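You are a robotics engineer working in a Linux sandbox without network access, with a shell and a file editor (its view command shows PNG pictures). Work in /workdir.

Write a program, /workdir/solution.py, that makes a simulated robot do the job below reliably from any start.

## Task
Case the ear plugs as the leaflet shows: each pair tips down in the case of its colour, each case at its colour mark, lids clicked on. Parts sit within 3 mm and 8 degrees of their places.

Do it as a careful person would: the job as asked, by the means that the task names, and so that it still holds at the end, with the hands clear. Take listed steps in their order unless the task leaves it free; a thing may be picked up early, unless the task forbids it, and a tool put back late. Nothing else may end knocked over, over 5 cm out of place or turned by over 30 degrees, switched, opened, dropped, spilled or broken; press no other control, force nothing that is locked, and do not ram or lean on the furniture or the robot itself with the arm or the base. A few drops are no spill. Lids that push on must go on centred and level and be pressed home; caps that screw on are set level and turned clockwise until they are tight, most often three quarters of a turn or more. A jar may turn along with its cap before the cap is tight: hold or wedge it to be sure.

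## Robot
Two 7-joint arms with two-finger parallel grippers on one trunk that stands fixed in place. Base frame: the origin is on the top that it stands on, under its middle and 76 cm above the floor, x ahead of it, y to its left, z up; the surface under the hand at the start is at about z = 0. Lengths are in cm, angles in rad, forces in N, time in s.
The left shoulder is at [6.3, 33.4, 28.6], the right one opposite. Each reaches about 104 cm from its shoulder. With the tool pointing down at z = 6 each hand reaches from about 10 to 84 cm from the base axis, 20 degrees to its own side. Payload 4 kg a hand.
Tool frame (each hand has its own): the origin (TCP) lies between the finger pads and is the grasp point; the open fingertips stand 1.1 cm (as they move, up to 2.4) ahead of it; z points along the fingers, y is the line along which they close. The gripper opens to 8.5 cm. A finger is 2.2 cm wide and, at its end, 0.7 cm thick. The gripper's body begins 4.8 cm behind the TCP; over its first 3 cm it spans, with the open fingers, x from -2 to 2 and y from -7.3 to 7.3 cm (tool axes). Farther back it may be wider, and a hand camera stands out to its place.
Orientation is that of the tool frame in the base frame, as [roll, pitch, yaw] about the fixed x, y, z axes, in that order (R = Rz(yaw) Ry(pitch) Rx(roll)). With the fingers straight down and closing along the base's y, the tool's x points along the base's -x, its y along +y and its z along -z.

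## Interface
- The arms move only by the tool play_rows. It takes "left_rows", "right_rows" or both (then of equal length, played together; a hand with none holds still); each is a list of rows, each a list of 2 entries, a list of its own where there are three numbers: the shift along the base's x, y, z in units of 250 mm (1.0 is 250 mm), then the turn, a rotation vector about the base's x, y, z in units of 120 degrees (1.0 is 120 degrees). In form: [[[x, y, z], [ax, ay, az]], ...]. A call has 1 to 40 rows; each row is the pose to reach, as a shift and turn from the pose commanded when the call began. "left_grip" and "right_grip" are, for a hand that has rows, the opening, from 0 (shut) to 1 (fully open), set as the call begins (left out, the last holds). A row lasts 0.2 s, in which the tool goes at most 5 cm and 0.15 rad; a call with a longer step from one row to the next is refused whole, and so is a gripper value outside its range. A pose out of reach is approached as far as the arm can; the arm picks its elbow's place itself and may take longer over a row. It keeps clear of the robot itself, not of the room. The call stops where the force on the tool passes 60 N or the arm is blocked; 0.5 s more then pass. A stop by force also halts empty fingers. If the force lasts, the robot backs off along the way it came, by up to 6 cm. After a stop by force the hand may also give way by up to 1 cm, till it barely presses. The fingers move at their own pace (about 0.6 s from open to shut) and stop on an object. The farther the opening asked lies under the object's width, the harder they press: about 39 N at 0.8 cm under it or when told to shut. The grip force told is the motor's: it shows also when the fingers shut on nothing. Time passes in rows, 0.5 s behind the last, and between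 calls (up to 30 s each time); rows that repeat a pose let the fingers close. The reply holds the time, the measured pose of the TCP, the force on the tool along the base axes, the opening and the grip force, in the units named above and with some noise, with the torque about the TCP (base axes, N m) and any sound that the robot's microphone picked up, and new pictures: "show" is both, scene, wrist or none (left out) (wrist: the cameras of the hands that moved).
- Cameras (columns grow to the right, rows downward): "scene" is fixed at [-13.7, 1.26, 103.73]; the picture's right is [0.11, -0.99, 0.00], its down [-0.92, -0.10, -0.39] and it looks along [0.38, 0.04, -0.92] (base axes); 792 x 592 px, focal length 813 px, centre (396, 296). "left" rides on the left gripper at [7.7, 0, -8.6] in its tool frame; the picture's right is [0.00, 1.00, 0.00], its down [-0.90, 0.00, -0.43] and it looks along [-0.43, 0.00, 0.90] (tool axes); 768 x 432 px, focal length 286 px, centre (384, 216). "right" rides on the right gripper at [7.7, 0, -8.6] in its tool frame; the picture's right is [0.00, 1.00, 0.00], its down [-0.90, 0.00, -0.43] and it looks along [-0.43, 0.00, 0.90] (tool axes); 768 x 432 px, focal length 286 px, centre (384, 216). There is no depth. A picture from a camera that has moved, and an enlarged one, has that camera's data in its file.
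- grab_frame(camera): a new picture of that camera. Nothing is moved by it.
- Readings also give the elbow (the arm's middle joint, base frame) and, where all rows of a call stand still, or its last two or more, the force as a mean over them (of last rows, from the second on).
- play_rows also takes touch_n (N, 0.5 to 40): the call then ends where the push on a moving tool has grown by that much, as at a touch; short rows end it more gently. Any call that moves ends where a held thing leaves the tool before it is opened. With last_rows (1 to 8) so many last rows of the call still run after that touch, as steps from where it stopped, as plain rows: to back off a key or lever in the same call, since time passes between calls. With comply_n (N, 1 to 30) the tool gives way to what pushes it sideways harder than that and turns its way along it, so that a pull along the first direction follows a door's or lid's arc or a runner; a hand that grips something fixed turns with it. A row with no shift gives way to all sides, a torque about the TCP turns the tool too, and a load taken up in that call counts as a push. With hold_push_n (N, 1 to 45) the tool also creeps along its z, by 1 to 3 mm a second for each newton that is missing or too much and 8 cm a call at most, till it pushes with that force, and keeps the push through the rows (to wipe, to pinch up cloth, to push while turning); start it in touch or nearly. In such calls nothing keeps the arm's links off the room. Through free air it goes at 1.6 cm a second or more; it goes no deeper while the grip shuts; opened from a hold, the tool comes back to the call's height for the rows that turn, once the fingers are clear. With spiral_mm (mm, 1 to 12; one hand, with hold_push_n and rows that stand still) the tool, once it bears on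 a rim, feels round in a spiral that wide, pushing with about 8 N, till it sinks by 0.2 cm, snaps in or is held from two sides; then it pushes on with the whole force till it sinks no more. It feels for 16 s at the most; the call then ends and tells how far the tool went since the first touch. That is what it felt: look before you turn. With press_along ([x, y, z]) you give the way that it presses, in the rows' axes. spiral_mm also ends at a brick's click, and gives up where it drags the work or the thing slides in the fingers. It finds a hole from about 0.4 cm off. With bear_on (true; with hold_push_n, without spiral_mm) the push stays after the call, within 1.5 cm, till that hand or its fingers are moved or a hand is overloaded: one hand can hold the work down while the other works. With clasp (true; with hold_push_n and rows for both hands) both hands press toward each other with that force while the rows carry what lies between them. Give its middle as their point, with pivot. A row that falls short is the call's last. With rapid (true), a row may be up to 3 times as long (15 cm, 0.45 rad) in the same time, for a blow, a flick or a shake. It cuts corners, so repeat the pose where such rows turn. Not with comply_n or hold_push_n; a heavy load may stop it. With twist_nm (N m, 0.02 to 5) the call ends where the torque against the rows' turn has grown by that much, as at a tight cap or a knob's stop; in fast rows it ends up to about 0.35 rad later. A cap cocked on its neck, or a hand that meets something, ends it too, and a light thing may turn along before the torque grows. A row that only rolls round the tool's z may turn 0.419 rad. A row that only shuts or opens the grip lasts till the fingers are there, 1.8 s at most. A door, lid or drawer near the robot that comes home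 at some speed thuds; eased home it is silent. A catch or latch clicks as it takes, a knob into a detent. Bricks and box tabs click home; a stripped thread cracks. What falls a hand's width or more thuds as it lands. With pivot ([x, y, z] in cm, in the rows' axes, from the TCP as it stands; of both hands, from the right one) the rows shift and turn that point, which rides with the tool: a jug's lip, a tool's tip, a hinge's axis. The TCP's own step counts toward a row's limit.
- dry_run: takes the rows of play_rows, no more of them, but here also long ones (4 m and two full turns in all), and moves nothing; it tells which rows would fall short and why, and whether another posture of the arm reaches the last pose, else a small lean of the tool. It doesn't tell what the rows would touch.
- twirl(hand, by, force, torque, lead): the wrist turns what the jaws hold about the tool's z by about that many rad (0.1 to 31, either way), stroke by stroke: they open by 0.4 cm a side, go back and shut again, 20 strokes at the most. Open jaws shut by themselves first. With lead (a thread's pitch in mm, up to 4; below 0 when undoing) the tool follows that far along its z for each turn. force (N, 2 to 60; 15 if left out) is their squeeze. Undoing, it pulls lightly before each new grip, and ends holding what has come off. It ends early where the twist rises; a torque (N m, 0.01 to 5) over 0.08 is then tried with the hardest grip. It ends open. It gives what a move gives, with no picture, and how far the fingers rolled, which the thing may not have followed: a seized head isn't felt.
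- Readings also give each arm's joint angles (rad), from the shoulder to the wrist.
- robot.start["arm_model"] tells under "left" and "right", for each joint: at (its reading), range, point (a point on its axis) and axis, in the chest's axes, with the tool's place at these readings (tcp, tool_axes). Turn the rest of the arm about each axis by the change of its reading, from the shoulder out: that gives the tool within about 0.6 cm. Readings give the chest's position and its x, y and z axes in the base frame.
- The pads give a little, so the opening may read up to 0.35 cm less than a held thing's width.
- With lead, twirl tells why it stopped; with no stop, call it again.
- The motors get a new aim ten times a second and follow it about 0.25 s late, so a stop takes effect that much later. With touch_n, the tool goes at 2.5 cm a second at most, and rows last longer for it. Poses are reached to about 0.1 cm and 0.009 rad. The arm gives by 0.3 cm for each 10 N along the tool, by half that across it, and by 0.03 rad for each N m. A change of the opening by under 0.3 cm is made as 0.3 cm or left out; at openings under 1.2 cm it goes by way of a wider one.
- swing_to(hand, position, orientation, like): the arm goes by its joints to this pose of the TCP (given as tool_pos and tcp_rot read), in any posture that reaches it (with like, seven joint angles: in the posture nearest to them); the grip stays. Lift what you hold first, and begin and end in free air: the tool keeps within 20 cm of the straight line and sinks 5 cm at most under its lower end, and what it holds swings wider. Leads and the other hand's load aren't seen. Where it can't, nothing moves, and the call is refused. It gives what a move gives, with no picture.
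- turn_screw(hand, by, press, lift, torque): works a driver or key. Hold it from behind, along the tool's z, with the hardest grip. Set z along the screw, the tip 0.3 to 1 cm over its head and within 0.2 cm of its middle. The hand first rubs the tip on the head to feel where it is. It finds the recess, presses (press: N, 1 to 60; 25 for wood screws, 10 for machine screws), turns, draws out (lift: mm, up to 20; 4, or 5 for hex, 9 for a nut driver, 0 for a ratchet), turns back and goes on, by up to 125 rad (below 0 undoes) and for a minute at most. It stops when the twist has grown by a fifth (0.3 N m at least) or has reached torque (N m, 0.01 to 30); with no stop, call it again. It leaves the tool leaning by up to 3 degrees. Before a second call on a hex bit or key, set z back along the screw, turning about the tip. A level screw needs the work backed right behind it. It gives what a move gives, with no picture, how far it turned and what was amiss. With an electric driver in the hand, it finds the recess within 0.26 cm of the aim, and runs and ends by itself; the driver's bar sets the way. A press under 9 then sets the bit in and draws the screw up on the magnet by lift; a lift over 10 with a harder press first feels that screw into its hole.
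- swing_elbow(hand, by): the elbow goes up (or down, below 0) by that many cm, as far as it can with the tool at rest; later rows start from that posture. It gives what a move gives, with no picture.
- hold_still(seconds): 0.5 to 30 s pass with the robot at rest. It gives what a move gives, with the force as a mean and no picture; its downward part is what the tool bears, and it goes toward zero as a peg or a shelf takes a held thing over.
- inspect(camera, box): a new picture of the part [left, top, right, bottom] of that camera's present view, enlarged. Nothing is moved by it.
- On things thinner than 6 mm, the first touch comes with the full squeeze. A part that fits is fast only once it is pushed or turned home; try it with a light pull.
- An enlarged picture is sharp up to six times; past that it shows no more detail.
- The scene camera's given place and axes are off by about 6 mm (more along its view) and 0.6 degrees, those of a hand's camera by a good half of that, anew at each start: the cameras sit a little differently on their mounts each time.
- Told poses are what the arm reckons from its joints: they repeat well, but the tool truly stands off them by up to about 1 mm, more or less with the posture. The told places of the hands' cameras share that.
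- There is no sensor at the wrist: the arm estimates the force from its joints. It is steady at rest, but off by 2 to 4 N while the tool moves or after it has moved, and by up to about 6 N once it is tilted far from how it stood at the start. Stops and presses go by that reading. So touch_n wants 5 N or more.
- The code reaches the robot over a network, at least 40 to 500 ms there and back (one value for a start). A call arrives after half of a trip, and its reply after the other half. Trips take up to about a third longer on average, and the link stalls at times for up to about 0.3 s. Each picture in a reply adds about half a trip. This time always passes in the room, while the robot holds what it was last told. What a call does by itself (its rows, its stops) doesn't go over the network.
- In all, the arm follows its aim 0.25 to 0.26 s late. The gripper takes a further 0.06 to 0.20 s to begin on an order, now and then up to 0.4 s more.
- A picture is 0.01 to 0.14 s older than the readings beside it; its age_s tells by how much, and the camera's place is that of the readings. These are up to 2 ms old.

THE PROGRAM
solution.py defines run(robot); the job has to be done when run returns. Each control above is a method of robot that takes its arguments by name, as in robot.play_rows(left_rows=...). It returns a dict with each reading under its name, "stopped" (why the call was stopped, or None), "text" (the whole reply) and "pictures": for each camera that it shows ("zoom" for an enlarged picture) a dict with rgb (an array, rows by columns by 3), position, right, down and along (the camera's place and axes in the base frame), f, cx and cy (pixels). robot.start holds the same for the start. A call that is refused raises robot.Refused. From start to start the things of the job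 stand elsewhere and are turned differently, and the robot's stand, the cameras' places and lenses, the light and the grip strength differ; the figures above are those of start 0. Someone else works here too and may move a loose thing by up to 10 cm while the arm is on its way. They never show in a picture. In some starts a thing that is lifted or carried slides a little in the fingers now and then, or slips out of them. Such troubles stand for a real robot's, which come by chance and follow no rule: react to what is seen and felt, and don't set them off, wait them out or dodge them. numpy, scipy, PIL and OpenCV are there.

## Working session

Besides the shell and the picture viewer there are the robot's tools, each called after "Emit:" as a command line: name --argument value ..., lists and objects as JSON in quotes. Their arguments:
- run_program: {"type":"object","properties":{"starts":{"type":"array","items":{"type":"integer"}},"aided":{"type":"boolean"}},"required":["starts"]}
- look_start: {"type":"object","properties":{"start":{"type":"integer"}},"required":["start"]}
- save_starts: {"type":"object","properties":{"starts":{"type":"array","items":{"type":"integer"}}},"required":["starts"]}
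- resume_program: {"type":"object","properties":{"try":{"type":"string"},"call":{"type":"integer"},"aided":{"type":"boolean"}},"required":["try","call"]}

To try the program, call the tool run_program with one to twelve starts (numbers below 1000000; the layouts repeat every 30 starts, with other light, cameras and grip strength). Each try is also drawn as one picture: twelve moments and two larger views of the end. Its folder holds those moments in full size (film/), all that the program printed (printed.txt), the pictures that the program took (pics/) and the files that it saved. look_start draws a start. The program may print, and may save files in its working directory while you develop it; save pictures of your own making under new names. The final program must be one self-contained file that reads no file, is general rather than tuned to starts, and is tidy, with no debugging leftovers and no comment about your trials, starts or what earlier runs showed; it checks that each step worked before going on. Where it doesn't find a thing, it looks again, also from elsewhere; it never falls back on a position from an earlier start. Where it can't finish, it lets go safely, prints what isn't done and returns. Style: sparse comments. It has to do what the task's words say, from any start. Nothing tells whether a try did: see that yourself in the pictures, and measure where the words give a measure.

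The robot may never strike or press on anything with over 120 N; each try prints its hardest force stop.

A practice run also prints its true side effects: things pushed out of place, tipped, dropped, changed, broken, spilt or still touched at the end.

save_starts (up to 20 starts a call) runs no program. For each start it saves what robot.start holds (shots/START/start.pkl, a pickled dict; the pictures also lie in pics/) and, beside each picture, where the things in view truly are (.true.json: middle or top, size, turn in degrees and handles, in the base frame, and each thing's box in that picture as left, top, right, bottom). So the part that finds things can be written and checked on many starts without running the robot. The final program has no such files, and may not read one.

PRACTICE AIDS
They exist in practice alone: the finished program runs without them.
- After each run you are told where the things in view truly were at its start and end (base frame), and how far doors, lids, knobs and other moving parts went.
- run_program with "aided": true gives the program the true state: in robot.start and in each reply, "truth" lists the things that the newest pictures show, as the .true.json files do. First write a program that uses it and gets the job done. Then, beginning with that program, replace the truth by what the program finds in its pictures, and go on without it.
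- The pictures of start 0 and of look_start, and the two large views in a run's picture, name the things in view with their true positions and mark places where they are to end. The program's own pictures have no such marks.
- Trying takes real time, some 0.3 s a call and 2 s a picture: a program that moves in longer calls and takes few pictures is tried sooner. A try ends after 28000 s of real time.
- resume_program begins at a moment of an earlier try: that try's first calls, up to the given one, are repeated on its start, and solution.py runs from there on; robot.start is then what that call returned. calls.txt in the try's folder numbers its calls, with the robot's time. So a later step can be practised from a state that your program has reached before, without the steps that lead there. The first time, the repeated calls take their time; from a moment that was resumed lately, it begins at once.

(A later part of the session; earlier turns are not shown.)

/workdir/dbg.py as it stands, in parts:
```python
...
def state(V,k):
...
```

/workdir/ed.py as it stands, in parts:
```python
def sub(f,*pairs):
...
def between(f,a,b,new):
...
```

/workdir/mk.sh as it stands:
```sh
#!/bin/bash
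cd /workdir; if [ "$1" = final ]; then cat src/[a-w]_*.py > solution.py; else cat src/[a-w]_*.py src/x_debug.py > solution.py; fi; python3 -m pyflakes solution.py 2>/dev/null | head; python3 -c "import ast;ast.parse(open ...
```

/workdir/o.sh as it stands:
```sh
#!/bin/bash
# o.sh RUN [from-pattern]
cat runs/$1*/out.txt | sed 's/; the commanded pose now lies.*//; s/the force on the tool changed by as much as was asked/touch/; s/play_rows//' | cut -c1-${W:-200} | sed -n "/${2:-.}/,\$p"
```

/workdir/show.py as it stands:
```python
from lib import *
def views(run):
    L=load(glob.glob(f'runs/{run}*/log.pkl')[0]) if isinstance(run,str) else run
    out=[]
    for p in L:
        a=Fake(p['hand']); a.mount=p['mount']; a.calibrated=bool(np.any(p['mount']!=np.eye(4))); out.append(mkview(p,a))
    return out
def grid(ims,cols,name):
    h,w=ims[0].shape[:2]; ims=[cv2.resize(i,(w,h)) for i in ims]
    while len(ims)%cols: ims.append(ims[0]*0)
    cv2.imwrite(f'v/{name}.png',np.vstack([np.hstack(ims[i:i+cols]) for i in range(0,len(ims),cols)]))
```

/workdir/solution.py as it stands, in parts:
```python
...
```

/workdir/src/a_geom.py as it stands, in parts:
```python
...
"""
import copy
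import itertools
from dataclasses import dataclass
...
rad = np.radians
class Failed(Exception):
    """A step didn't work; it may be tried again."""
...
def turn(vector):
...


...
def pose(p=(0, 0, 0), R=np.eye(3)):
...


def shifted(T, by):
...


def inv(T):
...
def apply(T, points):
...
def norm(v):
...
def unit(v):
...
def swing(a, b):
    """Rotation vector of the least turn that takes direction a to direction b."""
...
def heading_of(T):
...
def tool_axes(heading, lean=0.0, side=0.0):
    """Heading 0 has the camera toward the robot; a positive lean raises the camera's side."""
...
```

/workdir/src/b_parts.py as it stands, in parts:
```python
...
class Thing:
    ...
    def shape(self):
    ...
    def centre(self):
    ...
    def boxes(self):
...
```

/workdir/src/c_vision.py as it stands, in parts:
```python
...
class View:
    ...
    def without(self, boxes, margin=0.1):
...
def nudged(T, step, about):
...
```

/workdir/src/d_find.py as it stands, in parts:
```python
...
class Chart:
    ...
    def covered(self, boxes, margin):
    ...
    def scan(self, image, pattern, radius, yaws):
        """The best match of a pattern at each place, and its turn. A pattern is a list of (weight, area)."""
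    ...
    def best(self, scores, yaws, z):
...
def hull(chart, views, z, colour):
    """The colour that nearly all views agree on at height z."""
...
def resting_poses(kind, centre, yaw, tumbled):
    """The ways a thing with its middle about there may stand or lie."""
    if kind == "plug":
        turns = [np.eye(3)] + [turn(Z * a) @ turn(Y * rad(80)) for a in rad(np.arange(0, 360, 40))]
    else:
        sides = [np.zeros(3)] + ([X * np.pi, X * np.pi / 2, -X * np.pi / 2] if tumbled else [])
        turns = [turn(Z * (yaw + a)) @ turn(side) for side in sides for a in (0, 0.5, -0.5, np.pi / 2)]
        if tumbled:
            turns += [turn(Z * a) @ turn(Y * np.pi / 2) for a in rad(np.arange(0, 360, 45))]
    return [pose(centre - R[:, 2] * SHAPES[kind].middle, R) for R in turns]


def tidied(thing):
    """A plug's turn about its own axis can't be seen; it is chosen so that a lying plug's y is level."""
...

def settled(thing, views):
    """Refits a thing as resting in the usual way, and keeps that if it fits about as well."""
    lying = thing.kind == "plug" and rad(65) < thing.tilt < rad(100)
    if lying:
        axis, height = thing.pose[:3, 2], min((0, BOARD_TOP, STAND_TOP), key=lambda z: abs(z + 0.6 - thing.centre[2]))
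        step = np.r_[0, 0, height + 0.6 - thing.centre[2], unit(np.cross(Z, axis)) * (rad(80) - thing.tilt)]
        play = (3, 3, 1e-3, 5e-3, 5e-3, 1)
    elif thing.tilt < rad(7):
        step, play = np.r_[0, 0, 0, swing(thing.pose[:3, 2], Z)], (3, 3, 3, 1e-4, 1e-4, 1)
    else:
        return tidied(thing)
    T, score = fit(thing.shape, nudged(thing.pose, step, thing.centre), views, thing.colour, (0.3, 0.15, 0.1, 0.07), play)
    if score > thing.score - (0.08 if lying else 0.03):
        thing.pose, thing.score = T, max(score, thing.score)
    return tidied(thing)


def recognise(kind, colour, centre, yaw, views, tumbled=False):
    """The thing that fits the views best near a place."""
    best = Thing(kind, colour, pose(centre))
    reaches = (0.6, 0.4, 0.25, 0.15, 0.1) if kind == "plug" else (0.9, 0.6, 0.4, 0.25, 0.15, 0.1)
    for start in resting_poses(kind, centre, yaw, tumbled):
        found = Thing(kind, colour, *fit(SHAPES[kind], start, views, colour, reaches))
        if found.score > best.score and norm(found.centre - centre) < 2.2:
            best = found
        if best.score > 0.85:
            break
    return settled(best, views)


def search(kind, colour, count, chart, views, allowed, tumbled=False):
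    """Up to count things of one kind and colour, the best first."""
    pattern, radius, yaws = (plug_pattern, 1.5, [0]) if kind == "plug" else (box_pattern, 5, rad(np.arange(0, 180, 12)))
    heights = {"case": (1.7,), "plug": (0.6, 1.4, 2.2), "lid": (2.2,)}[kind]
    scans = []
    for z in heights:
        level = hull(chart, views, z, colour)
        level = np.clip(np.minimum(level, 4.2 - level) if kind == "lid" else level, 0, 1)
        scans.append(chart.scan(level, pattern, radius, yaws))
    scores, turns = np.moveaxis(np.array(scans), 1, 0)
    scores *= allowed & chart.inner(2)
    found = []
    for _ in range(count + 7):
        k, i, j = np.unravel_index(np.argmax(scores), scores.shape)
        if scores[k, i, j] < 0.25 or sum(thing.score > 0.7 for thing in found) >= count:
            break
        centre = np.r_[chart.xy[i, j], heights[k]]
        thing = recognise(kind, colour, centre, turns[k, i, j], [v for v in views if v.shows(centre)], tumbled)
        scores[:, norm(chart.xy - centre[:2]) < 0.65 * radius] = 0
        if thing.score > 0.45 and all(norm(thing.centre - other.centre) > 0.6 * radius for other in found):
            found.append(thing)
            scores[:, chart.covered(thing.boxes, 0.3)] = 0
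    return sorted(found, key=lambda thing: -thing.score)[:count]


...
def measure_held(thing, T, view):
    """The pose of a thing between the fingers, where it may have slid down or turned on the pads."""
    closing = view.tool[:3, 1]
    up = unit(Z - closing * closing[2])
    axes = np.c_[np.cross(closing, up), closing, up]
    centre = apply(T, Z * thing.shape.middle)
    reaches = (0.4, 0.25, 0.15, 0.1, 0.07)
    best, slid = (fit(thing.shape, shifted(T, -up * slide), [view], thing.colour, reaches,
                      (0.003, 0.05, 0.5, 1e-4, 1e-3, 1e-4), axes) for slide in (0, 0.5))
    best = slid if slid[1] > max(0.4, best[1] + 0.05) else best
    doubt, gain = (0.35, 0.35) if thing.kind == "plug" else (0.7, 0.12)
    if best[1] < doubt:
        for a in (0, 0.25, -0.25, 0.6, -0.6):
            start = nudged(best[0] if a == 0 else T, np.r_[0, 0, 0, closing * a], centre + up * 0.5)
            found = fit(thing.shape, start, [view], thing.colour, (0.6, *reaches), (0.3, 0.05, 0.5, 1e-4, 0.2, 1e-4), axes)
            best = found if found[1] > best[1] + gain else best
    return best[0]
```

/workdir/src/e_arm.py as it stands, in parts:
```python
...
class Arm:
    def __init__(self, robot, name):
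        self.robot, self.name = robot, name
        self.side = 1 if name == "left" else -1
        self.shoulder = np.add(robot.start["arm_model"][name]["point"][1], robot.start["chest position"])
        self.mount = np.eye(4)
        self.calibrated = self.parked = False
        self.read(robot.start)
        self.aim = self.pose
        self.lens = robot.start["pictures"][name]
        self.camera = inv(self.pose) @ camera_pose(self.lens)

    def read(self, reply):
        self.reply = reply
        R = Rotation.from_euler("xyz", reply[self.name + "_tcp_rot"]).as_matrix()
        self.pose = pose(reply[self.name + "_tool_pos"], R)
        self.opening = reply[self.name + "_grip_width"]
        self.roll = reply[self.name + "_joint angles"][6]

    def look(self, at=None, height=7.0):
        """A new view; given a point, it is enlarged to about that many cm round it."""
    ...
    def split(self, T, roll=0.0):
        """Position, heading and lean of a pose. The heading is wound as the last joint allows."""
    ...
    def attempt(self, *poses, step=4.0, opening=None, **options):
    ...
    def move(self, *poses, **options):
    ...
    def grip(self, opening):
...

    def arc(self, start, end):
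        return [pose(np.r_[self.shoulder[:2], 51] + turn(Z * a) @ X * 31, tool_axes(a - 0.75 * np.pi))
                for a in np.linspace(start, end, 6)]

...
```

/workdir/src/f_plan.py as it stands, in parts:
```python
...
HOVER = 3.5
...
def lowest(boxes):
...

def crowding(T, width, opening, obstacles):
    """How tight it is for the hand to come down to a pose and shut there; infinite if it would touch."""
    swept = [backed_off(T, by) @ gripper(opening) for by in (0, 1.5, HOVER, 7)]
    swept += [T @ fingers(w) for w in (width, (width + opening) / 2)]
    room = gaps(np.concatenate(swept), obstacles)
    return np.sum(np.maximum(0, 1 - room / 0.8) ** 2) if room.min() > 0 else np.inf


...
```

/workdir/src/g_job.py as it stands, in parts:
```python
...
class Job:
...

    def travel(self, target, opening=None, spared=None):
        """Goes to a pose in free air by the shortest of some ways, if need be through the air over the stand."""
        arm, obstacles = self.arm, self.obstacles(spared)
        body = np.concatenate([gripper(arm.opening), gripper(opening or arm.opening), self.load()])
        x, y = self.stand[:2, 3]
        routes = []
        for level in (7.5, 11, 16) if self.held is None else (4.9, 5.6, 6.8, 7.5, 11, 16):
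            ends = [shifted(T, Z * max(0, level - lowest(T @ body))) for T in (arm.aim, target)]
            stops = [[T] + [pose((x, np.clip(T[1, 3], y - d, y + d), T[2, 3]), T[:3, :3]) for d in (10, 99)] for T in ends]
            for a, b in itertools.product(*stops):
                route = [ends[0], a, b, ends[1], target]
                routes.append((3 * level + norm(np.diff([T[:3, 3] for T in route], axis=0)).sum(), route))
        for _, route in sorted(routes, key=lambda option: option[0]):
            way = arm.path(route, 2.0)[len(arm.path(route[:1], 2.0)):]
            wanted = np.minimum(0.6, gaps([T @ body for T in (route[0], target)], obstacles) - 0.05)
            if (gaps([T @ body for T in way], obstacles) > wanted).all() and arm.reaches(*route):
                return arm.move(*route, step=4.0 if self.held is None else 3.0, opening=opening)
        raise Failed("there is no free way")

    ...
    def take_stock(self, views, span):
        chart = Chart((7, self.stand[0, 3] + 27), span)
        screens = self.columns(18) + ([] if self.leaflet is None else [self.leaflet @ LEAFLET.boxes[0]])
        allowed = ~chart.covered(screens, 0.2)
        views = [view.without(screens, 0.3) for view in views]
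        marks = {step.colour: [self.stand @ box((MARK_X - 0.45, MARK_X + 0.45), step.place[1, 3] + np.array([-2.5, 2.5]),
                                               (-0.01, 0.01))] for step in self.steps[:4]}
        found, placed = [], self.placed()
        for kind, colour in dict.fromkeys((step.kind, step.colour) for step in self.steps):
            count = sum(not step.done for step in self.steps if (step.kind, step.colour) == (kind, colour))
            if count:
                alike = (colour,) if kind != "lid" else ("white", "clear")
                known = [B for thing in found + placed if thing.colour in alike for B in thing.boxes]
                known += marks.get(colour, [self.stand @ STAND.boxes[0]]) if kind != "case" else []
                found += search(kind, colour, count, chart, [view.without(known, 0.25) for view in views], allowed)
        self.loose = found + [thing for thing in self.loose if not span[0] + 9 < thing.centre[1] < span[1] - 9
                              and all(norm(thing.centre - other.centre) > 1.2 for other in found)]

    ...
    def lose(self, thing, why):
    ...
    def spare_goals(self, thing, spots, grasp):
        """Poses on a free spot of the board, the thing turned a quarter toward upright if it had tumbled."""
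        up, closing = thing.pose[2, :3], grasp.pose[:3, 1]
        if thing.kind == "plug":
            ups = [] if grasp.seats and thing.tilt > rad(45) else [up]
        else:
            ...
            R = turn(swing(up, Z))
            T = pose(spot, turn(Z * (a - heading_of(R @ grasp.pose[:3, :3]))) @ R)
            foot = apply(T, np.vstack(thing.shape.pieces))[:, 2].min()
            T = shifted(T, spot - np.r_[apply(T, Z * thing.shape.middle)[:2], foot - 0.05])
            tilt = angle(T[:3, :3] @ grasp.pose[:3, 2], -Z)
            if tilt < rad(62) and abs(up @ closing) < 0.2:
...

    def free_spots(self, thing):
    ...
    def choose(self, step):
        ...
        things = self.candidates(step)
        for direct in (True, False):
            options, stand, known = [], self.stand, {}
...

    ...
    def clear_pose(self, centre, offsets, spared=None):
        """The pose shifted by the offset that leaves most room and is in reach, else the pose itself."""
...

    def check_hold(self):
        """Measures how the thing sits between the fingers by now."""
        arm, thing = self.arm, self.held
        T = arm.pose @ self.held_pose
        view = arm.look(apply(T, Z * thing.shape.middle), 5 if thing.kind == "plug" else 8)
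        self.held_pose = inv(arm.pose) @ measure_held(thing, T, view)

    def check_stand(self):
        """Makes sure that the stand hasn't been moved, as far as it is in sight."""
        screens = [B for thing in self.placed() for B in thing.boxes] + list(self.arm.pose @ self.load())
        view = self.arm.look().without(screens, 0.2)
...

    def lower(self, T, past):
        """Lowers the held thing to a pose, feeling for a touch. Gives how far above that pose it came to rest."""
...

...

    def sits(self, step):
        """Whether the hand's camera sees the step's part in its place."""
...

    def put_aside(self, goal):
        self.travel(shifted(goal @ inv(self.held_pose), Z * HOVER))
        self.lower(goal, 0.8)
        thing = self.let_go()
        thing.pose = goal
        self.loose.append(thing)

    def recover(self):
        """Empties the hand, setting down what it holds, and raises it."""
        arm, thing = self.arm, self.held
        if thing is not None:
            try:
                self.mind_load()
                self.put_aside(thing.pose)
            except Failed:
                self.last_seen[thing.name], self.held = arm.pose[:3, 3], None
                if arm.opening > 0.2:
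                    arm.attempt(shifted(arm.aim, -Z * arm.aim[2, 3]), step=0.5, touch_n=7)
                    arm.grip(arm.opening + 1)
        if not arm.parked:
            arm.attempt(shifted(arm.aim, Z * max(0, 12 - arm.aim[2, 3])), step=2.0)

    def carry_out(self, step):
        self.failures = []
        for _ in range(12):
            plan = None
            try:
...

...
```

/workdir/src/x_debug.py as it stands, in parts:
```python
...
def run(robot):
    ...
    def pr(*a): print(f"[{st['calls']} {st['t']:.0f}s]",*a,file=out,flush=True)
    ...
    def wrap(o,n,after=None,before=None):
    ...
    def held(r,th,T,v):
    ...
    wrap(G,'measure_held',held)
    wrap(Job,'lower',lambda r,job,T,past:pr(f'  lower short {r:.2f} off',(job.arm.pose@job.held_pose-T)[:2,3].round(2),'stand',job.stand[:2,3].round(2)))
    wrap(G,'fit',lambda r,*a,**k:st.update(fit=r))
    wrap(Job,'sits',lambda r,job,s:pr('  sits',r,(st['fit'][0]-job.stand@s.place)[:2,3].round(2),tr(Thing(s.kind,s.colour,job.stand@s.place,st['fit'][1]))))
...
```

```bash
cd /workdir && cat ed.py
cat > e1.py <<'E'
from ed import *
sub('src/e_arm.py',
 ('''        self.calibrated = self.parked = False
''','''        self.calibrated = self.parked = self.clicked = False
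'''),
 ('''        self.roll = reply[self.name + "_joint angles"][6]
''','''        self.roll = reply[self.name + "_joint angles"][6]
        self.clicked |= any(sound in str(reply.get("heard")) for sound in ("snap", "click"))
'''),
 ('''    def arc(self''','''    def feel_in(self, force):
        """Feels round for the opening that the held thing bears on, and pushes it in."""
        self.play([self.aim] * 3, hold_push_n=force, spiral_mm=4, press_along=[0, 0, -1])

    def press(self, force):
        start = self.aim
        self.attempt(shifted(start, -Z * force / 13), step=0.2, touch_n=force)
        self.attempt(pose((*start[:2, 3], self.pose[2, 3]), start[:3, :3]))

    def arc(self'''))
between('src/d_find.py','def settled(','def recognise(','''def settled(thing, views):
    """Refits a thing as resting in the usual way, and keeps that if it fits about as well."""
    floors = np.array([0, BOARD_TOP, STAND_TOP])
    lying = thing.kind == "plug" and rad(65) < thing.tilt < rad(100)
    if lying:
        rise = min(floors + 0.6 - thing.centre[2], key=abs)
        step = np.r_[0, 0, rise, unit(np.cross(Z, thing.pose[:3, 2])) * (rad(80) - thing.tilt)]
        play = (3, 3, 1e-3, 5e-3, 5e-3, 1)
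    elif thing.tilt < rad(7):
        step, play = np.r_[0, 0, 0, swing(thing.pose[:3, 2], Z)], (3, 3, 3, 1e-4, 1e-4, 1)
    else:
        return tidied(thing)
    T, score = fit(thing.shape, nudged(thing.pose, step, thing.centre), views, thing.colour, (0.3, 0.15, 0.1, 0.07), play)
    if score > thing.score - (0.08 if lying else 0.03):
        sunk = [depth for depth in floors - T[2, 3] if 0 < depth < 0.35 and not lying]
        thing.pose, thing.score = shifted(T, Z * sum(sunk)), max(score, thing.score)
    return tidied(thing)


''')
between('src/d_find.py','def search(','    scores, turns =','''def search(kind, colour, count, chart, views, floors, tumbled):
    """Up to count things of one kind and colour, the best first. Floors are pairs of a height and an area."""
    pattern, radius, yaws = (plug_pattern, 1.5, [0]) if kind == "plug" else (box_pattern, 5, rad(np.arange(0, 180, 12)))
    levels = {"case": (1.7,), "plug": (0.6, 1.4, 2.2), "lid": (2.2,)}[kind]
    heights, allowed = zip(*[(floor + z, area) for floor, area in floors for z in levels])
    scans = []
    for z in heights:
        level = hull(chart, views, z, colour)
        level = np.clip(np.minimum(level, 4.2 - level) if kind == "lid" else level, 0, 1)
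        scans.append(chart.scan(level, pattern, radius, yaws))
''')
sub('src/d_find.py',
 ('''    doubt, gain = (0.35, 0.35) if thing.kind == "plug" else (0.7, 0.12)
    if best[1] < doubt:''','''    if best[1] < 0.7 and thing.kind != "plug":'''),
 ('best[1] + gain','best[1] + 0.12'))
between('src/g_job.py','        x, y = self.stand[:2, 3]\n        routes','        for _, route in sorted(routes','''        routes = []
        for level in (7.5, 11, 16) if self.held is None else (4.9, 5.6, 6.8, 7.5, 11, 16):
            ends = [shifted(T, Z * max(0, level - lowest(T @ body))) for T in (arm.aim, target)]
            for out, back in itertools.product(*(self.ways_out(T, body, level) for T in ends)):
                route = [*out, *back[::-1], target]
                routes.append((3 * level + len(route) + norm(np.diff([T[:3, 3] for T in route], axis=0)).sum(), route))
''')
sub('src/g_job.py',
 ('''    def travel(self''','''    def ways_out(self, T, body, level):
        """Lists of poses that lead from a pose to the air over the stand, where the hand may straighten up."""
        x, y = self.stand[:2, 3]
        ways = [[T]]
        for span in (10, 99):
            over = pose((x, np.clip(T[1, 3], y - span, y + span), T[2, 3]), T[:3, :3])
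            straight = pose(over[:3, 3], tool_axes(self.arm.split(T)[3]))
            ways += [[T, over], [T, over, shifted(straight, Z * (level - lowest(straight @ body)))]]
        return ways

    def travel(self'''),
 ('''        allowed = ~chart.covered(screens, 0.2)
''','''        over_stand = chart.covered([self.stand @ STAND.boxes[0]], 1)
        floors = [(0, ~chart.covered(screens, 0.2)), (2.3, over_stand), (3.9, over_stand)]
'''),
 ('''                alike = (colour,) if kind != "lid" else ("white", "clear")
''','''                lost = f"{colour} {kind}" in self.last_seen
                alike = (colour,) if kind != "lid" else ("white", "clear")
'''),
 ('''                known += marks.get(colour, [self.stand @ STAND.boxes[0]]) if kind != "case" else []
                found += search(kind, colour, count, chart, [view.without(known, 0.25) for view in views], allowed)
''','''                if kind != "case":
                    known += marks.get(colour, marks["white"] if lost else [self.stand @ STAND.boxes[0]])
                found += search(kind, colour, count, chart, [view.without(known, 0.25) for view in views],
                                floors if lost else floors[:1], lost)
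'''),
 ('for direct in (True, False):','for direct in (False, True) if len(self.failures) % 4 == 3 else (True, False):'))
between('src/g_job.py','    def check_hold(','    def check_stand(','''    def check_hold(self):
        """Measures how the thing sits between the fingers by now."""
        arm, thing = self.arm, self.held
        if not self.holding():
            raise Failed(f"the {thing.name} slipped out")
        T = arm.pose @ self.held_pose
        view = arm.look(apply(T, Z * thing.shape.middle), 5 if thing.kind == "plug" else 8)
        self.held_pose = inv(arm.pose) @ measure_held(thing, T, view)

''')
between('src/g_job.py','    def lower(','    def sits(','''    def holding(self):
        return self.held is not None and self.arm.opening > 0.35 * self.held_width

    def height_over(self, T):
        return (self.arm.pose @ self.held_pose - T)[2, 3]

    def lower(self, T, past):
        """Lowers the held thing to a pose and a little past it, feeling for a touch."""
        arm, place = self.arm, T @ inv(self.held_pose)
        arm.move(shifted(place, Z * HOVER), step=2.0)
        if arm.attempt(shifted(place, Z * 1.0), step=0.5, touch_n=8):
            arm.attempt(shifted(place, -Z * past), step=0.2, touch_n=8)

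    def let_go(self):
        arm, thing = self.arm, self.held
        self.held = None
        arm.grip(arm.opening + 1)
        arm.move(shifted(arm.aim, Z * (HOVER + 0.5)), step=1.5)
        return thing

    def send_home(self, kind, goal):
        """Lowers the held thing into its place; false if it doesn't get there."""
        arm = self.arm
        arm.clicked = False
        self.lower(goal, {"case": 0.15, "plug": 0.0, "lid": 0.3}[kind])
        if kind == "plug":
            return self.height_over(goal) < 0.7
        if 0.25 < self.height_over(goal) < 1.1:
            arm.feel_in(12 if kind == "case" else 30)
        if kind == "case":
            return self.height_over(goal) < 0.33
        for force in (30, 40):
            if not arm.clicked and self.height_over(goal) < 0.5:
                arm.press(force)
        return arm.clicked

    def put_in(self, step, plan):
        arm = self.arm
        for _ in range(2):
            above = shifted(plan.goal @ inv(self.held_pose), Z * HOVER)
            self.travel(self.clear_pose(above, (-7.7 * X, 5.5 * X)))
            self.check_hold()
            self.check_stand()
            if self.send_home(step.kind, plan.goal):
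                break
            arm.move(shifted(arm.aim, Z * HOVER), step=1.5)
        else:
            self.stands = {}
            raise Failed(f"the {self.held.name} doesn't go home")
        thing = self.let_go()
        if not self.sits(step):
            thing.pose, self.stands = plan.goal, {}
            self.lose(thing, "doesn't sit right")
        step.done = True

''')
between('src/g_job.py','    def put_aside(','    def carry_out(','''    def put_aside(self, goal):
        self.travel(shifted(goal @ inv(self.held_pose), Z * HOVER))
        self.check_hold()
        self.lower(goal, 0.15)
        thing = self.let_go()
        thing.pose = goal
        self.loose.append(tidied(thing))

    def recover(self):
        """Empties the hand, setting down what it holds, and raises it."""
        arm, thing = self.arm, self.held
        if self.holding():
            T = arm.pose @ self.held_pose
            for goal in [resting_at(spot, thing.shape, T) for spot in self.free_spots(thing)] + [thing.pose]:
                with contextlib.suppress(Failed):
                    if self.holding():
                        self.put_aside(goal)
        if self.held is not None:
            if self.holding():
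                arm.attempt(shifted(arm.aim, -Z * arm.aim[2, 3]), step=0.5, touch_n=7)
            self.last_seen[thing.name], self.held = arm.pose[:3, 3], None
            arm.grip(arm.opening + 1)
        if not arm.parked:
            arm.attempt(shifted(arm.aim, Z * max(0, 12 - arm.aim[2, 3])), step=2.0)

''')
sub('src/g_job.py',
 ('''            T = pose(spot, turn(Z * (a - heading_of(R @ grasp.pose[:3, :3]))) @ R)
            foot = apply(T, np.vstack(thing.shape.pieces))[:, 2].min()
            T = shifted(T, spot - np.r_[apply(T, Z * thing.shape.middle)[:2], foot - 0.05])
''','''            T = resting_at(spot, thing.shape, pose(R=turn(Z * (a - heading_of(R @ grasp.pose[:3, :3]))) @ R))
'''))
sub('src/f_plan.py',
 ('''def crowding(''','''def resting_at(spot, shape, T):
    """The pose shifted so that the shape's middle is over the spot and its lowest point just off it."""
    foot = apply(T, np.vstack(shape.pieces))[:, 2].min()
    return shifted(T, spot - np.r_[apply(T, Z * shape.middle)[:2], foot - 0.05])


def crowding('''))
sub('src/a_geom.py',('import copy\n','import contextlib\nimport copy\n'))
sub('src/x_debug.py',
 ("pr(f'  lower short {r:.2f} off'","pr(f'  lower short {job.height_over(T):.2f} off'"),
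 ("    wrap(G,'fit'","    wrap(Job,'send_home',lambda r,job,k,T:pr(f'  home {r} {job.height_over(T):.2f} off',(job.arm.pose@job.held_pose-T)[:2,3].round(2)))\n    wrap(G,'fit'"))
E
python3 e1.py && ./mk.sh && python3 -c "import solution" && cat > t6.py <<'E'
from dbg import *
V=views('019_start14'); ks=[k for k,v in enumerate(V) if v.p['name']=='survey' and 380<v.p['call']]
print([(k,V[k].p['hand'],V[k].p['call']) for k in ks][:14])
for a in (0,6,12):
    vs=[V[k] for k in ks[a:a+6]]; j=state(V,ks[a]); j.loose=[]; j.last_seen={'teal plug':0,'clear lid':0,'white plug':0}; side=1 if vs[0].p['hand']=='left' else -1
    t=time.time(); j.take_stock(vs,np.sort(j.stand[1,3]+side*np.array([12,-52])))
    print(round(time.time()-t),[(t.name,t.centre.round(1).tolist(),round(np.degrees(t.tilt)),round(t.score,2)) for t in j.loose])
E
python3 t6.py
```

```text
def sub(f,*pairs):
    f='/workdir/src/'+f; s=open(f).read()
    for a,b in pairs:
        assert s.count(a)==1,(f,s.count(a),a)
        s=s.replace(a,b,1)
    open(f,'w').write(s)
def between(f,a,b,new):
    f='/workdir/src/'+f; s=open(f).read(); i=s.index(a); j=s.index(b,i) if b else len(s)
    open(f,'w').write(s[:i]+new+s[j:])
check_stand [(array([ 19.29, -32.32,   2.17]), np.float64(1.46870442402443e-07))] [True, True, True, True, False, False, False, False, False, False, False, False, False, False, False, False]
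red plug [ 19.3 -32.3   2.2] 0 {'strain': 482, 'pick15/1': 440, 'pick15/0': 328, 'pick4/15': 36, 'pick2/12': 36, 'pick2/17': 31, 'pick3/15': 24, 'pick3/12': 24, 'pick1/17': 19, 'pick4/17': 18, 'pick2/16': 18, 'pick2/15': 18, 'pick2/13': 16, 'pick3/16': 12, 'pick13/13': 12, 'pick13/16': 12, 'pick4/14': 10, 'pick1/15': 10, 'pick1/14': 8, 'pick1/13': 8, 'pick1/16': 6, 'pick42/17': 6, 'pick1/11': 3, 'pick1/10': 3, 'pick23/17': 3, 'pick17/17': 1}Traceback (most recent call last):
  File "/workdir/e1.py", line 2, in <module>
    sub('src/e_arm.py',
    ~~~^^^^^^^^^^^^^^^^
     ('''        self.calibrated = self.parked = False
     ^^^^^^^^^^^^^^^^^^^^^^^^^^^^^^^^^^^^^^^^^^^^^^^^^
    ...<14 lines>...
    
    
        def arc(self'''))
        ^^^^^^^^^^^^^^^^^
  File "/workdir/ed.py", line 2, in sub
    f='/workdir/src/'+f; s=open(f).read()
                           ~~~~^^^
FileNotFoundError: [Errno 2] No such file or directory: '/workdir/src/src/e_arm.py'
```

```bash
cd /workdir && sed -i "s#'src/#'#" e1.py && python3 e1.py && ./mk.sh && python3 -c "import solution" && cat > t6.py <<'E'
from dbg import *
V=views('019_start14'); ks=[k for k,v in enumerate(V) if v.p['name']=='survey' and 380<v.p['call']]
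print([(k,V[k].p['hand'],V[k].p['call']) for k in ks][:14])
for a in (0,6,12):
    vs=[V[k] for k in ks[a:a+6]]; j=state(V,ks[a]); j.loose=[]; j.last_seen={'teal plug':0,'clear lid':0,'white plug':0}; side=1 if vs[0].p['hand']=='left' else -1
    t=time.time(); j.take_stock(vs,np.sort(j.stand[1,3]+side*np.array([12,-52])))
    print(round(time.time()-t),[(t.name,t.centre.round(1).tolist(),round(np.degrees(t.tilt)),round(float(t.score),2)) for t in j.loose])
E
python3 t6.py
```

```text
1443 solution.py
[(84, 'right', 388), (85, 'right', 391), (86, 'right', 394), (87, 'right', 397), (88, 'right', 400), (89, 'right', 403), (90, 'left', 412), (91, 'left', 415), (92, 'left', 418), (93, 'left', 421), (94, 'left', 424), (95, 'left', 427), (96, 'right', 437), (97, 'right', 440)]
8 [('teal plug', [27.0, 11.4, 3.9], 62, 0.64), ('white plug', [31.1, 45.3, 0.3], 20, 0.47), ('clear lid', [40.2, 13.3, 2.0], 0, 0.74), ('clear lid', [28.7, 47.4, 2.4], 90, 0.53), ('clear lid', [23.8, 47.7, 1.6], 169, 0.51), ('clear lid', [40.5, -4.5, 3.3], 84, 0.5)]
7 [('purple plug', [19.9, -34.1, 1.5], 0, 0.72), ('purple plug', [32.7, -23.3, 2.4], 4, 0.55), ('white plug', [28.9, -27.5, 2.4], 0, 0.63), ('white plug', [22.6, -19.9, 1.5], 80, 0.61), ('clear lid', [40.4, -4.2, 1.8], 18, 0.94), ('clear lid', [41.7, -14.3, 1.8], 180, 0.77)]
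8 [('teal plug', [26.8, 11.3, 3.7], 80, 0.75), ('clear lid', [40.3, 13.3, 2.0], 5, 0.85), ('clear lid', [40.3, 4.4, 1.9], 7, 0.78), ('clear lid', [23.0, 0.1, 2.0], 141, 0.53), ('clear lid', [23.4, 47.9, 1.6], 70, 0.53)]
```

```bash
cd /workdir && cat > e1.py <<'E'
from ed import *
sub('d_find.py',
 ('''        sides = [np.zeros(3)] + ([X * np.pi, X * np.pi / 2, -X * np.pi / 2] if tumbled else [])
''','''        sides = [np.zeros(3)] + ([X * np.pi / 2, -X * np.pi / 2] + [X * np.pi] * (kind == "case") if tumbled else [])
'''),
 ('''        if found.score > best.score and norm(found.centre - centre) < 2.2:
''','''        if kind != "plug" and found.tilt > rad(45):
            found.score -= 0.1
        if found.score > best.score and norm(found.centre - centre) < 2.2:
'''))
E
python3 e1.py && ./mk.sh && rm -rf runs/*/pics
```

```text
1445 solution.py
```

Emit:
run_program --starts '[12,14,15,17,27]' --aided true

```text
start 12: the program ran to its end; ended at 669 s after 589 calls; force stops 0; side effects: none; picture: runs/022_start12/film.png
truly, at the start (base frame, cm): sample case middle [20.2, 38.2, 2.1], turned 106.0 degrees; sample ear plug middle [17.5, -22.5, 2.4], turned -159.0 degrees; sample ear plug middle [24.0, -14.7, 2.4], turned -86.0 degrees; sample case middle [28.2, 22.9, 2.1], turned -42.0 degrees; sample ear plug middle [14.0, -11.6, 0.6], turned 102.0 degrees; sample ear plug middle [31.4, -29.4, 2.4], turned -147.0 degrees; sample case middle [29.8, 37.4, 2.1], turned -122.0 degrees; sample ear plug middle [21.3, -26.6, 2.6], turned -90.0 degrees; sample ear plug middle [30.1, -20.5, 2.4], turned -138.0 degrees; sample case middle [14.5, 20.9, 1.8], turned -162.0 degrees; sample ear plug middle [17.9, -18.6, 2.4], turned 173.0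 degrees; sample ear plug middle [33.5, -22.6, 2.4], turned -91.0 degrees; sample case lid middle [35.3, 18.2, 2.1], turned -86.0 degrees; sample case lid middle [35.3, 9.4, 2.1], turned -96.0 degrees; sample case lid middle [37.8, 0.3, 2.1], turned 94.0 degrees; sample case lid middle [38.6, -7.2, 2.1], turned 66.0 degrees
truly, at the end (base frame, cm): sample case middle [25.5, 14.2, 3.5], turned 90.0 degrees; sample ear plug middle [25.5, 15.3, 4.4], turned -163.0 degrees; sample ear plug middle [25.5, 13.0, 4.4], turned -172.0 degrees; sample case middle [25.6, 8.0, 3.5], turned -90.0 degrees; sample ear plug middle [25.6, 6.8, 4.4], turned 43.0 degrees; sample ear plug middle [25.6, 9.1, 4.4], turned -148.0 degrees; sample case middle [25.5, 1.7, 3.5], turned -90.0 degrees; sample ear plug middle [25.5, 0.5, 4.4], turned -90.0 degrees; sample ear plug middle [25.5, 2.8, 4.4], turned 135.0 degrees; sample case middle [25.5, -4.5, 3.5], turned -90.0 degrees; sample ear plug middle [25.6, -3.3, 4.4], turned 77.0 degrees; sample ear plug middle [25.6, -5.6, 4.4], turned -103.0 degrees; sample case lid middle [25.5, 1.7, 5.3], turned -90.0 degrees; sample case lid middle [25.5, 14.2, 5.3], turned -90.0 degrees; sample case lid middle [37.8, 0.3, 2.1], turned 94.0 degrees; sample case lid middle [25.6, 8.0, 5.3], turned 90.0 degrees
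truly, parts that move: right mouse button slides from 0 (shut) to 1 (open) mm: -0 at the start, -0 to -0 on the way, -0 at the end; mouse wheel turns from 0 (shut) to 360 (open) degrees: -0 at the start, -0 to -0 on the way, -0 at the end
white plug: the left arm didn't get there: stopped in row 4 (left hand): the held thing left the tool; the commanded pose is now the measured one
white lid: the clear lid wasn't caught
white lid: the clear lid can't be got at
white lid: the clear lid wasn't caught
CRASH

start 14: the program ran to its end; ended at 163 s after 145 calls; force stops 0; side effects: none; picture: runs/022_start14/film.png
truly, at the start (base frame, cm): sample case middle [21.9, 30.3, 2.1], turned -150.0 degrees; sample ear plug middle [22.1, -28.7, 2.4], turned -57.0 degrees; sample ear plug middle [35.2, -16.5, 2.4], turned -14.0 degrees; sample case middle [34.9, 21.7, 2.1], turned -12.0 degrees; sample ear plug middle [21.8, -16.8, 2.4], turned -78.0 degrees; sample ear plug middle [30.1, -36.6, 0.6], turned 4.0 degrees; sample case middle [32.8, 31.6, 2.1], turned 165.0 degrees; sample ear plug middle [19.9, -33.9, 1.5], turned -31.0 degrees; sample ear plug middle [32.7, -23.2, 2.6], turned -90.0 degrees; sample case middle [19.8, 21.2, 1.9], turned -170.0 degrees; sample ear plug middle [22.6, -19.8, 1.5], turned -94.0 degrees; sample ear plug middle [29.0, -27.4, 2.4], turned -47.0 degrees; sample case lid middle [40.3, 13.2, 2.1], turned -86.0 degrees; sample case lid middle [40.3, 4.4, 2.1], turned -96.0 degrees; sample case lid middle [40.3, -4.4, 2.1], turned -87.0 degrees; sample case lid middle [41.7, -14.4, 2.1], turned 136.0 degrees
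truly, at the end (base frame, cm): sample case middle [30.7, 8.5, 3.5], turned -91.0 degrees; sample ear plug middle [22.1, -28.7, 2.4], turned -57.0 degrees; sample ear plug middle [35.2, -16.5, 2.4], turned -14.0 degrees; sample case middle [34.9, 21.7, 2.1], turned -12.0 degrees; sample ear plug middle [21.8, -16.8, 2.4], turned -78.0 degrees; sample case middle [32.8, 31.6, 2.1], turned 165.0 degrees; sample ear plug middle [32.7, -23.2, 2.6], turned -90.0 degrees; sample case middle [19.7, 21.2, 1.9], turned -170.0 degrees; sample ear plug middle [22.6, -19.8, 1.5], turned -94.0 degrees; sample case lid middle [40.3, 13.2, 2.1], turned -86.0 degrees; sample case lid middle [40.3, 4.4, 2.1], turned -96.0 degrees; sample case lid middle [40.3, -4.4, 2.1], turned -87.0 degrees; sample case lid middle [41.7, -14.4, 2.1], turned 136.0 degrees; demonstration ear block middle [26.5, 48.4, 2.1], turned -90.0 degrees; sampler leaflet middle [56.0, 13.5, 13.3], turned -90.0 degrees; sample stand middle [29.5, -0.8, 2.0], turned -90.0 degrees
red case: the red case doesn't sit right
red case: the red case can't be got at
red case: the red case can't be got at
red case: the red case can't be got at
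CRASH

start 15: the program ran to its end; ended at 834 s after 611 calls; force stops 0; side effects: none; picture: runs/022_start15/film.png
truly, at the start (base frame, cm): sample case middle [18.2, 26.2, 2.1], turned -4.0 degrees; sample ear plug middle [19.3, -32.3, 2.4], turned 165.0 degrees; sample ear plug middle [31.3, -25.0, 1.5], turned 110.0 degrees; sample case middle [26.1, 14.4, 2.1], turned -15.0 degrees; sample ear plug middle [22.0, -21.4, 2.4], turned -173.0 degrees; sample ear plug middle [28.5, -40.9, 1.5], turned -165.0 degrees; sample case middle [26.6, 27.3, 2.1], turned 84.0 degrees; sample ear plug middle [23.3, -37.0, 2.4], turned 165.0 degrees; sample ear plug middle [32.4, -29.5, 2.4], turned -99.0 degrees; sample case middle [13.9, 16.1, 1.7], turned 66.0 degrees; sample ear plug middle [17.4, -28.9, 2.4], turned 80.0 degrees; sample ear plug middle [31.3, -33.9, 2.4], turned -165.0 degrees; sample case lid middle [35.3, 8.2, 2.1], turned -86.0 degrees; sample case lid middle [35.3, -0.6, 2.1], turned -96.0 degrees; sample case lid middle [35.3, -9.4, 2.1], turned -87.0 degrees; sample case lid middle [35.3, -18.2, 2.1], turned -92.0 degrees
truly, at the end (base frame, cm): sample case middle [25.4, 4.4, 3.5], turned 89.0 degrees; sample ear plug middle [25.4, 5.6, 4.4], turned 179.0 degrees; sample ear plug middle [25.4, 3.2, 4.4], turned -146.0 degrees; sample case middle [25.3, -1.8, 3.5], turned -91.0 degrees; sample ear plug middle [25.3, -2.9, 4.4], turned 159.0 degrees; sample ear plug middle [25.3, -0.6, 4.4], turned -172.0 degrees; sample case middle [25.3, -7.9, 3.5], turned 89.0 degrees; sample ear plug middle [25.2, -9.0, 4.4], turned -148.0 degrees; sample ear plug middle [25.3, -6.7, 4.4], turned -104.0 degrees; sample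 case middle [25.1, -14.2, 3.5], turned 89.0 degrees; sample ear plug middle [25.1, -13.0, 4.4], turned 66.0 degrees; sample ear plug middle [25.1, -15.3, 4.4], turned -89.0 degrees; sample case lid middle [25.4, 4.4, 5.3], turned -91.0 degrees; sample case lid middle [25.3, -1.8, 5.3], turned -91.0 degrees; sample case lid middle [25.1, -14.2, 5.3], turned -91.0 degrees; sample case lid middle [25.3, -7.9, 5.3], turned -91.0 degrees
teal case: the teal case isn't where it was
teal plug: the teal plug isn't where it was
white plug: the left arm didn't get there: stopped in row 8 (left hand): the held thing left the tool; the commanded pose is now the measured one
All done.

start 17: the program ran to its end; ended at 746 s after 530 calls; force stops 0; side effects: none; picture: runs/022_start17/film.png
truly, at the start (base frame, cm): sample case middle [16.2, 35.2, 2.1], turned -140.0 degrees; sample ear plug middle [21.3, -22.4, 2.6], turned -90.0 degrees; sample ear plug middle [25.7, -11.9, 2.4], turned -81.0 degrees; sample case middle [30.3, 25.8, 2.1], turned -1.0 degrees; sample ear plug middle [28.4, -31.3, 1.5], turned -118.0 degrees; sample case middle [25.2, 37.0, 2.1], turned -25.0 degrees; sample ear plug middle [14.0, -30.2, 0.6], turned 118.0 degrees; sample ear plug middle [27.7, -18.2, 2.6], turned -90.0 degrees; sample case middle [19.7, 26.4, 2.1], turned 21.0 degrees; sample ear plug middle [17.1, -15.9, 2.4], turned -36.0 degrees; sample ear plug middle [24.1, -22.2, 2.4], turned -116.0 degrees; sample case lid middle [33.5, 19.9, 2.1], turned -180.0 degrees; sample case lid middle [33.9, 6.4, 2.1], turned -48.0 degrees; sample case lid middle [32.9, -2.0, 2.1], turned -174.0 degrees; sample case lid middle [40.0, -10.3, 1.9], turned 53.0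 degrees; sampler leaflet middle [51.0, 18.5, 13.3], turned -90.0 degrees
truly, at the end (base frame, cm): sample case middle [25.6, 14.3, 3.5], turned -90.0 degrees; sample case middle [25.5, 8.2, 3.5], turned -90.0 degrees; sample case middle [25.4, 2.0, 3.5], turned 90.0 degrees; sample ear plug middle [25.5, 0.8, 4.4], turned 98.0 degrees; sample ear plug middle [25.5, 3.1, 4.4], turned -90.0 degrees; sample case middle [25.5, -4.2, 3.5], turned 90.0 degrees; sample ear plug middle [25.5, -3.1, 4.4], turned -42.0 degrees; sample ear plug middle [25.5, -5.4, 4.4], turned 156.0 degrees; sample case lid middle [25.4, 2.0, 5.3], turned 90.0 degrees; sample case lid middle [25.6, 14.3, 5.3], turned -90.0 degrees; sample case lid middle [25.5, -4.2, 5.3], turned -90.0 degrees; sample case lid middle [25.5, 8.2, 5.3], turned 90.0 degrees; mobile phone middle [20.3, -60.5, 32.4], turned -112.0 degrees; camera head middle [25.3, -54.6, 38.6], turned to -0.0 degrees (shut -45.0, open 45.0); camera swivel arm middle [25.6, -53.5, 38.3], turned to -0.0 degrees (shut -90.0, open 90.0); pocket camera middle [25.0, -55.1, 33.4], turned -112.0 degrees
truly, parts that move: right mouse button slides from 0 (shut) to 1 (open) mm: -0 at the start, -0 to -0 on the way, -0 at the end; left mouse button slides from 0 (shut) to 1 (open) mm: -0 at the start, -0 to -0 on the way, -0 at the end; camera head turns from -45 (shut) to 45 (open) degrees: -0 at the start, -0 to -0 on the way, -0 at the end; camera swivel arm turns from -90 (shut) to 90 (open) degrees: -0 at the start, -0 to -0 on the way, -0 at the end
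white plug: the white plug isn't where it was
All done.

start 27: the program ran to its end; ended at 1185 s after 1060 calls; force stops 0; side effects: none; picture: runs/022_start27/film.png
truly, at the start (base frame, cm): sample case middle [14.2, 26.3, 1.8], turned 148.0 degrees; sample ear plug middle [21.3, -32.4, 2.6], turned -90.0 degrees; sample ear plug middle [24.1, -26.5, 2.4], turned -159.0 degrees; sample case middle [24.3, 12.6, 2.1], turned 84.0 degrees; sample ear plug middle [14.0, -20.8, 0.6], turned -94.0 degrees; sample ear plug middle [27.9, -40.8, 1.5], turned -86.0 degrees; sample case middle [27.6, 20.4, 2.1], turned -167.0 degrees; sample ear plug middle [14.6, -38.3, 1.5], turned -127.0 degrees; sample ear plug middle [27.7, -28.2, 2.6], turned -90.0 degrees; sample case middle [15.7, 15.1, 2.1], turned -30.0 degrees; sample ear plug middle [32.7, -33.9, 2.4], turned 93.0 degrees; sample case lid middle [35.3, 8.2, 2.1], turned -86.0 degrees; sample case lid middle [35.3, -0.6, 2.1], turned -96.0 degrees; sample case lid middle [35.3, -9.4, 2.1], turned -87.0 degrees; sample case lid middle [35.3, -18.2, 2.1], turned -92.0 degrees; sampler leaflet middle [51.0, 8.5, 13.3], turned -90.0 degrees
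truly, at the end (base frame, cm): sample case middle [25.4, 4.4, 3.5], turned 90.0 degrees; sample ear plug middle [25.4, 5.5, 4.4], turned 108.0 degrees; sample case middle [25.4, -1.8, 3.5], turned -90.0 degrees; sample ear plug middle [25.4, -3.0, 4.4], turned 165.0 degrees; sample ear plug middle [25.4, -0.7, 4.4], turned -77.0 degrees; sample case middle [25.5, -8.0, 3.5], turned 90.0 degrees; sample ear plug middle [25.4, -6.9, 4.4], turned -71.0 degrees; sample ear plug middle [25.5, -9.2, 4.4], turned -107.0 degrees; sample case middle [25.4, -14.2, 3.5], turned -90.0 degrees; sample ear plug middle [25.5, -15.4, 4.4], turned 20.0 degrees; sample ear plug middle [25.4, -13.1, 4.4], turned 96.0 degrees; sample case lid middle [25.4, -1.8, 5.3], turned -90.0 degrees; sample case lid middle [25.4, 4.4, 5.3], turned -90.0 degrees; sample case lid middle [28.5, 16.0, 2.1], turned -90.0 degrees; sample case lid middle [25.5, -8.0, 5.3], turned -90.0 degrees; mobile phone middle [20.3, -70.5, 32.4], turned -112.0 degrees
truly, parts that move: right mouse button slides from 0 (shut) to 1 (open) mm: -0 at the start, -0 to -0 on the way, -0 at the end; mouse wheel turns from 0 (shut) to 360 (open) degrees: -0 at the start, -0 to -0 on the way, -0 at the end; left mouse button slides from 0 (shut) to 1 (open) mm: -0 at the start, -0 to -0 on the way, -0 at the end; ear plug case lid turns from 0 (shut) to 170 (open) degrees: 26 at the start, 26 to 26 on the way, 26 at the end
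white lid: the clear lid isn't where it seemed to be
white lid: the clear lid isn't where it was
white lid: there is no free way
Not done: white lid
```

```bash
cd /workdir && sed -i "s/        elif t.startswith('lower'): .*/        elif t.startswith('lower'): show=float(t.split()[2])>(.5 if 'lid' in step else .65 if 'case' in step else .2)\n        elif t.startswith('home'): show='False' in t or abs(np.array(re.search(r'\\\\[(.*?)\\\\]',t).group(1).split(),float)).max()>.2/" sm.py && sed -i "s/show='dry_run' not in t and not.*/show='dry_run' not in t and not ('plug' not in step and ('as much as was asked' in t or 'it sank' in t or 'snap' in t))/" sm.py && python3 sm.py 022_start12;  W=230 ./o.sh 022_start14 'red case' | head -16
```

```text
## 022_start12 [589 669s] cpu 48
 59 red case: stand [ 0.02 -0.25] 0.79
 132 white case: .  [[5.0, -5.5, 6.6]] ['the right tool went since the first touch: [-0.09, -0.1, -0.02]']
 263 teal plug: held teal plug [17.88 6.69 8.25] tilt 0 sc 0.47 | err [ 0.08 -0.21 0.05] ttilt 5 dyaw 0.0 moved [ 0.01 0. -0.12] w 0.48
 328 white plug: .  [[0.0, -0.5, -0.7]] ['stopped in row 4 (left hand): the held thing left the tool
 328 white plug: FAIL the left arm didn't get there: stopped in row 4 (left hand): the held thing left the tool
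 428 teal lid: seen clear lid [38.75 -7.19 1.81] tilt 6 sc 0.97 | err [ 0.15 0.01 -0.29] ttilt 0 dyaw 1.1
 441 teal lid: home True -0.37 off [0.11 0.31]
 506 white lid: FAIL the clear lid wasn't caught w 4.72
 556 white lid: FAIL the clear lid can't be got at w 8.52
 589 white lid: FAIL the clear lid wasn't caught w 4.72
 589 white lid: ABORT
[42 45s] == red case
[44 45s]   plan right direct cost 0.9 open 4.7 at [21.8 30.3  2.1] head -149>-90 lean 0>0
[50 55s]   seen red case [21.88 30.33  2.05] tilt 0 sc 0.87 | err [-0.02  0.03 -0.05] ttilt 0 dyaw -0.0
[58 64s]   held red case [22.68  9.35  6.98] tilt 0 sc 0.94 | err [-0.02  0.05 -0.12] ttilt 0 dyaw -0.2 moved [ 0.03  0.   -0.12] w 3.19
[59 64s]   stand [ 0.02 -0.02] 0.79
[62 70s]     .  [[0.8, -1.6, -1.3]] ["stopped in row 6 (right hand): touch
[62 70s]   lower short 0.34 off [ 0.05 -0.01] stand [29.27  0.03]
[63 87s]     .  [[0.3, -1.2, 9.0]] ['the right tool went since the first touch: [0.26, -0.86, -0.01]']
[63 87s]   home True -0.25 off [ 0.29 -0.84]
[66 90s]   sits False [ 0.21 -0.15] red case [30.44  9.34  3.55] tilt 0 sc 0.40 | err [-0.26  0.84  0.05] ttilt 0 dyaw 1.2
[66 90s]   FAIL the red case doesn't sit right w 4.2
[86 111s] cal right [29.49 -0.75  3.1 ] 0.88 [-0.23 -0.18 -0.17] [ 0.002 -0.004 -0.003]
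[105 123s] stock rc0.77 tc0.84 pc0.84 wc0.86 wp0.45 cl0.78 cl0.48 cl0.48 cl0.45 leaflet [16.9 14.7]
[105 123s]   FAIL the red case can't be got at w 8.52
[125 144s] stock rc0.74 tc0.77 pc0.89 wc0.82 cl0.79 cl0.46 wp0.45 cl0.45 leaflet [16.9 14.7]
[125 144s]   FAIL the red case can't be got at w 8.52
```

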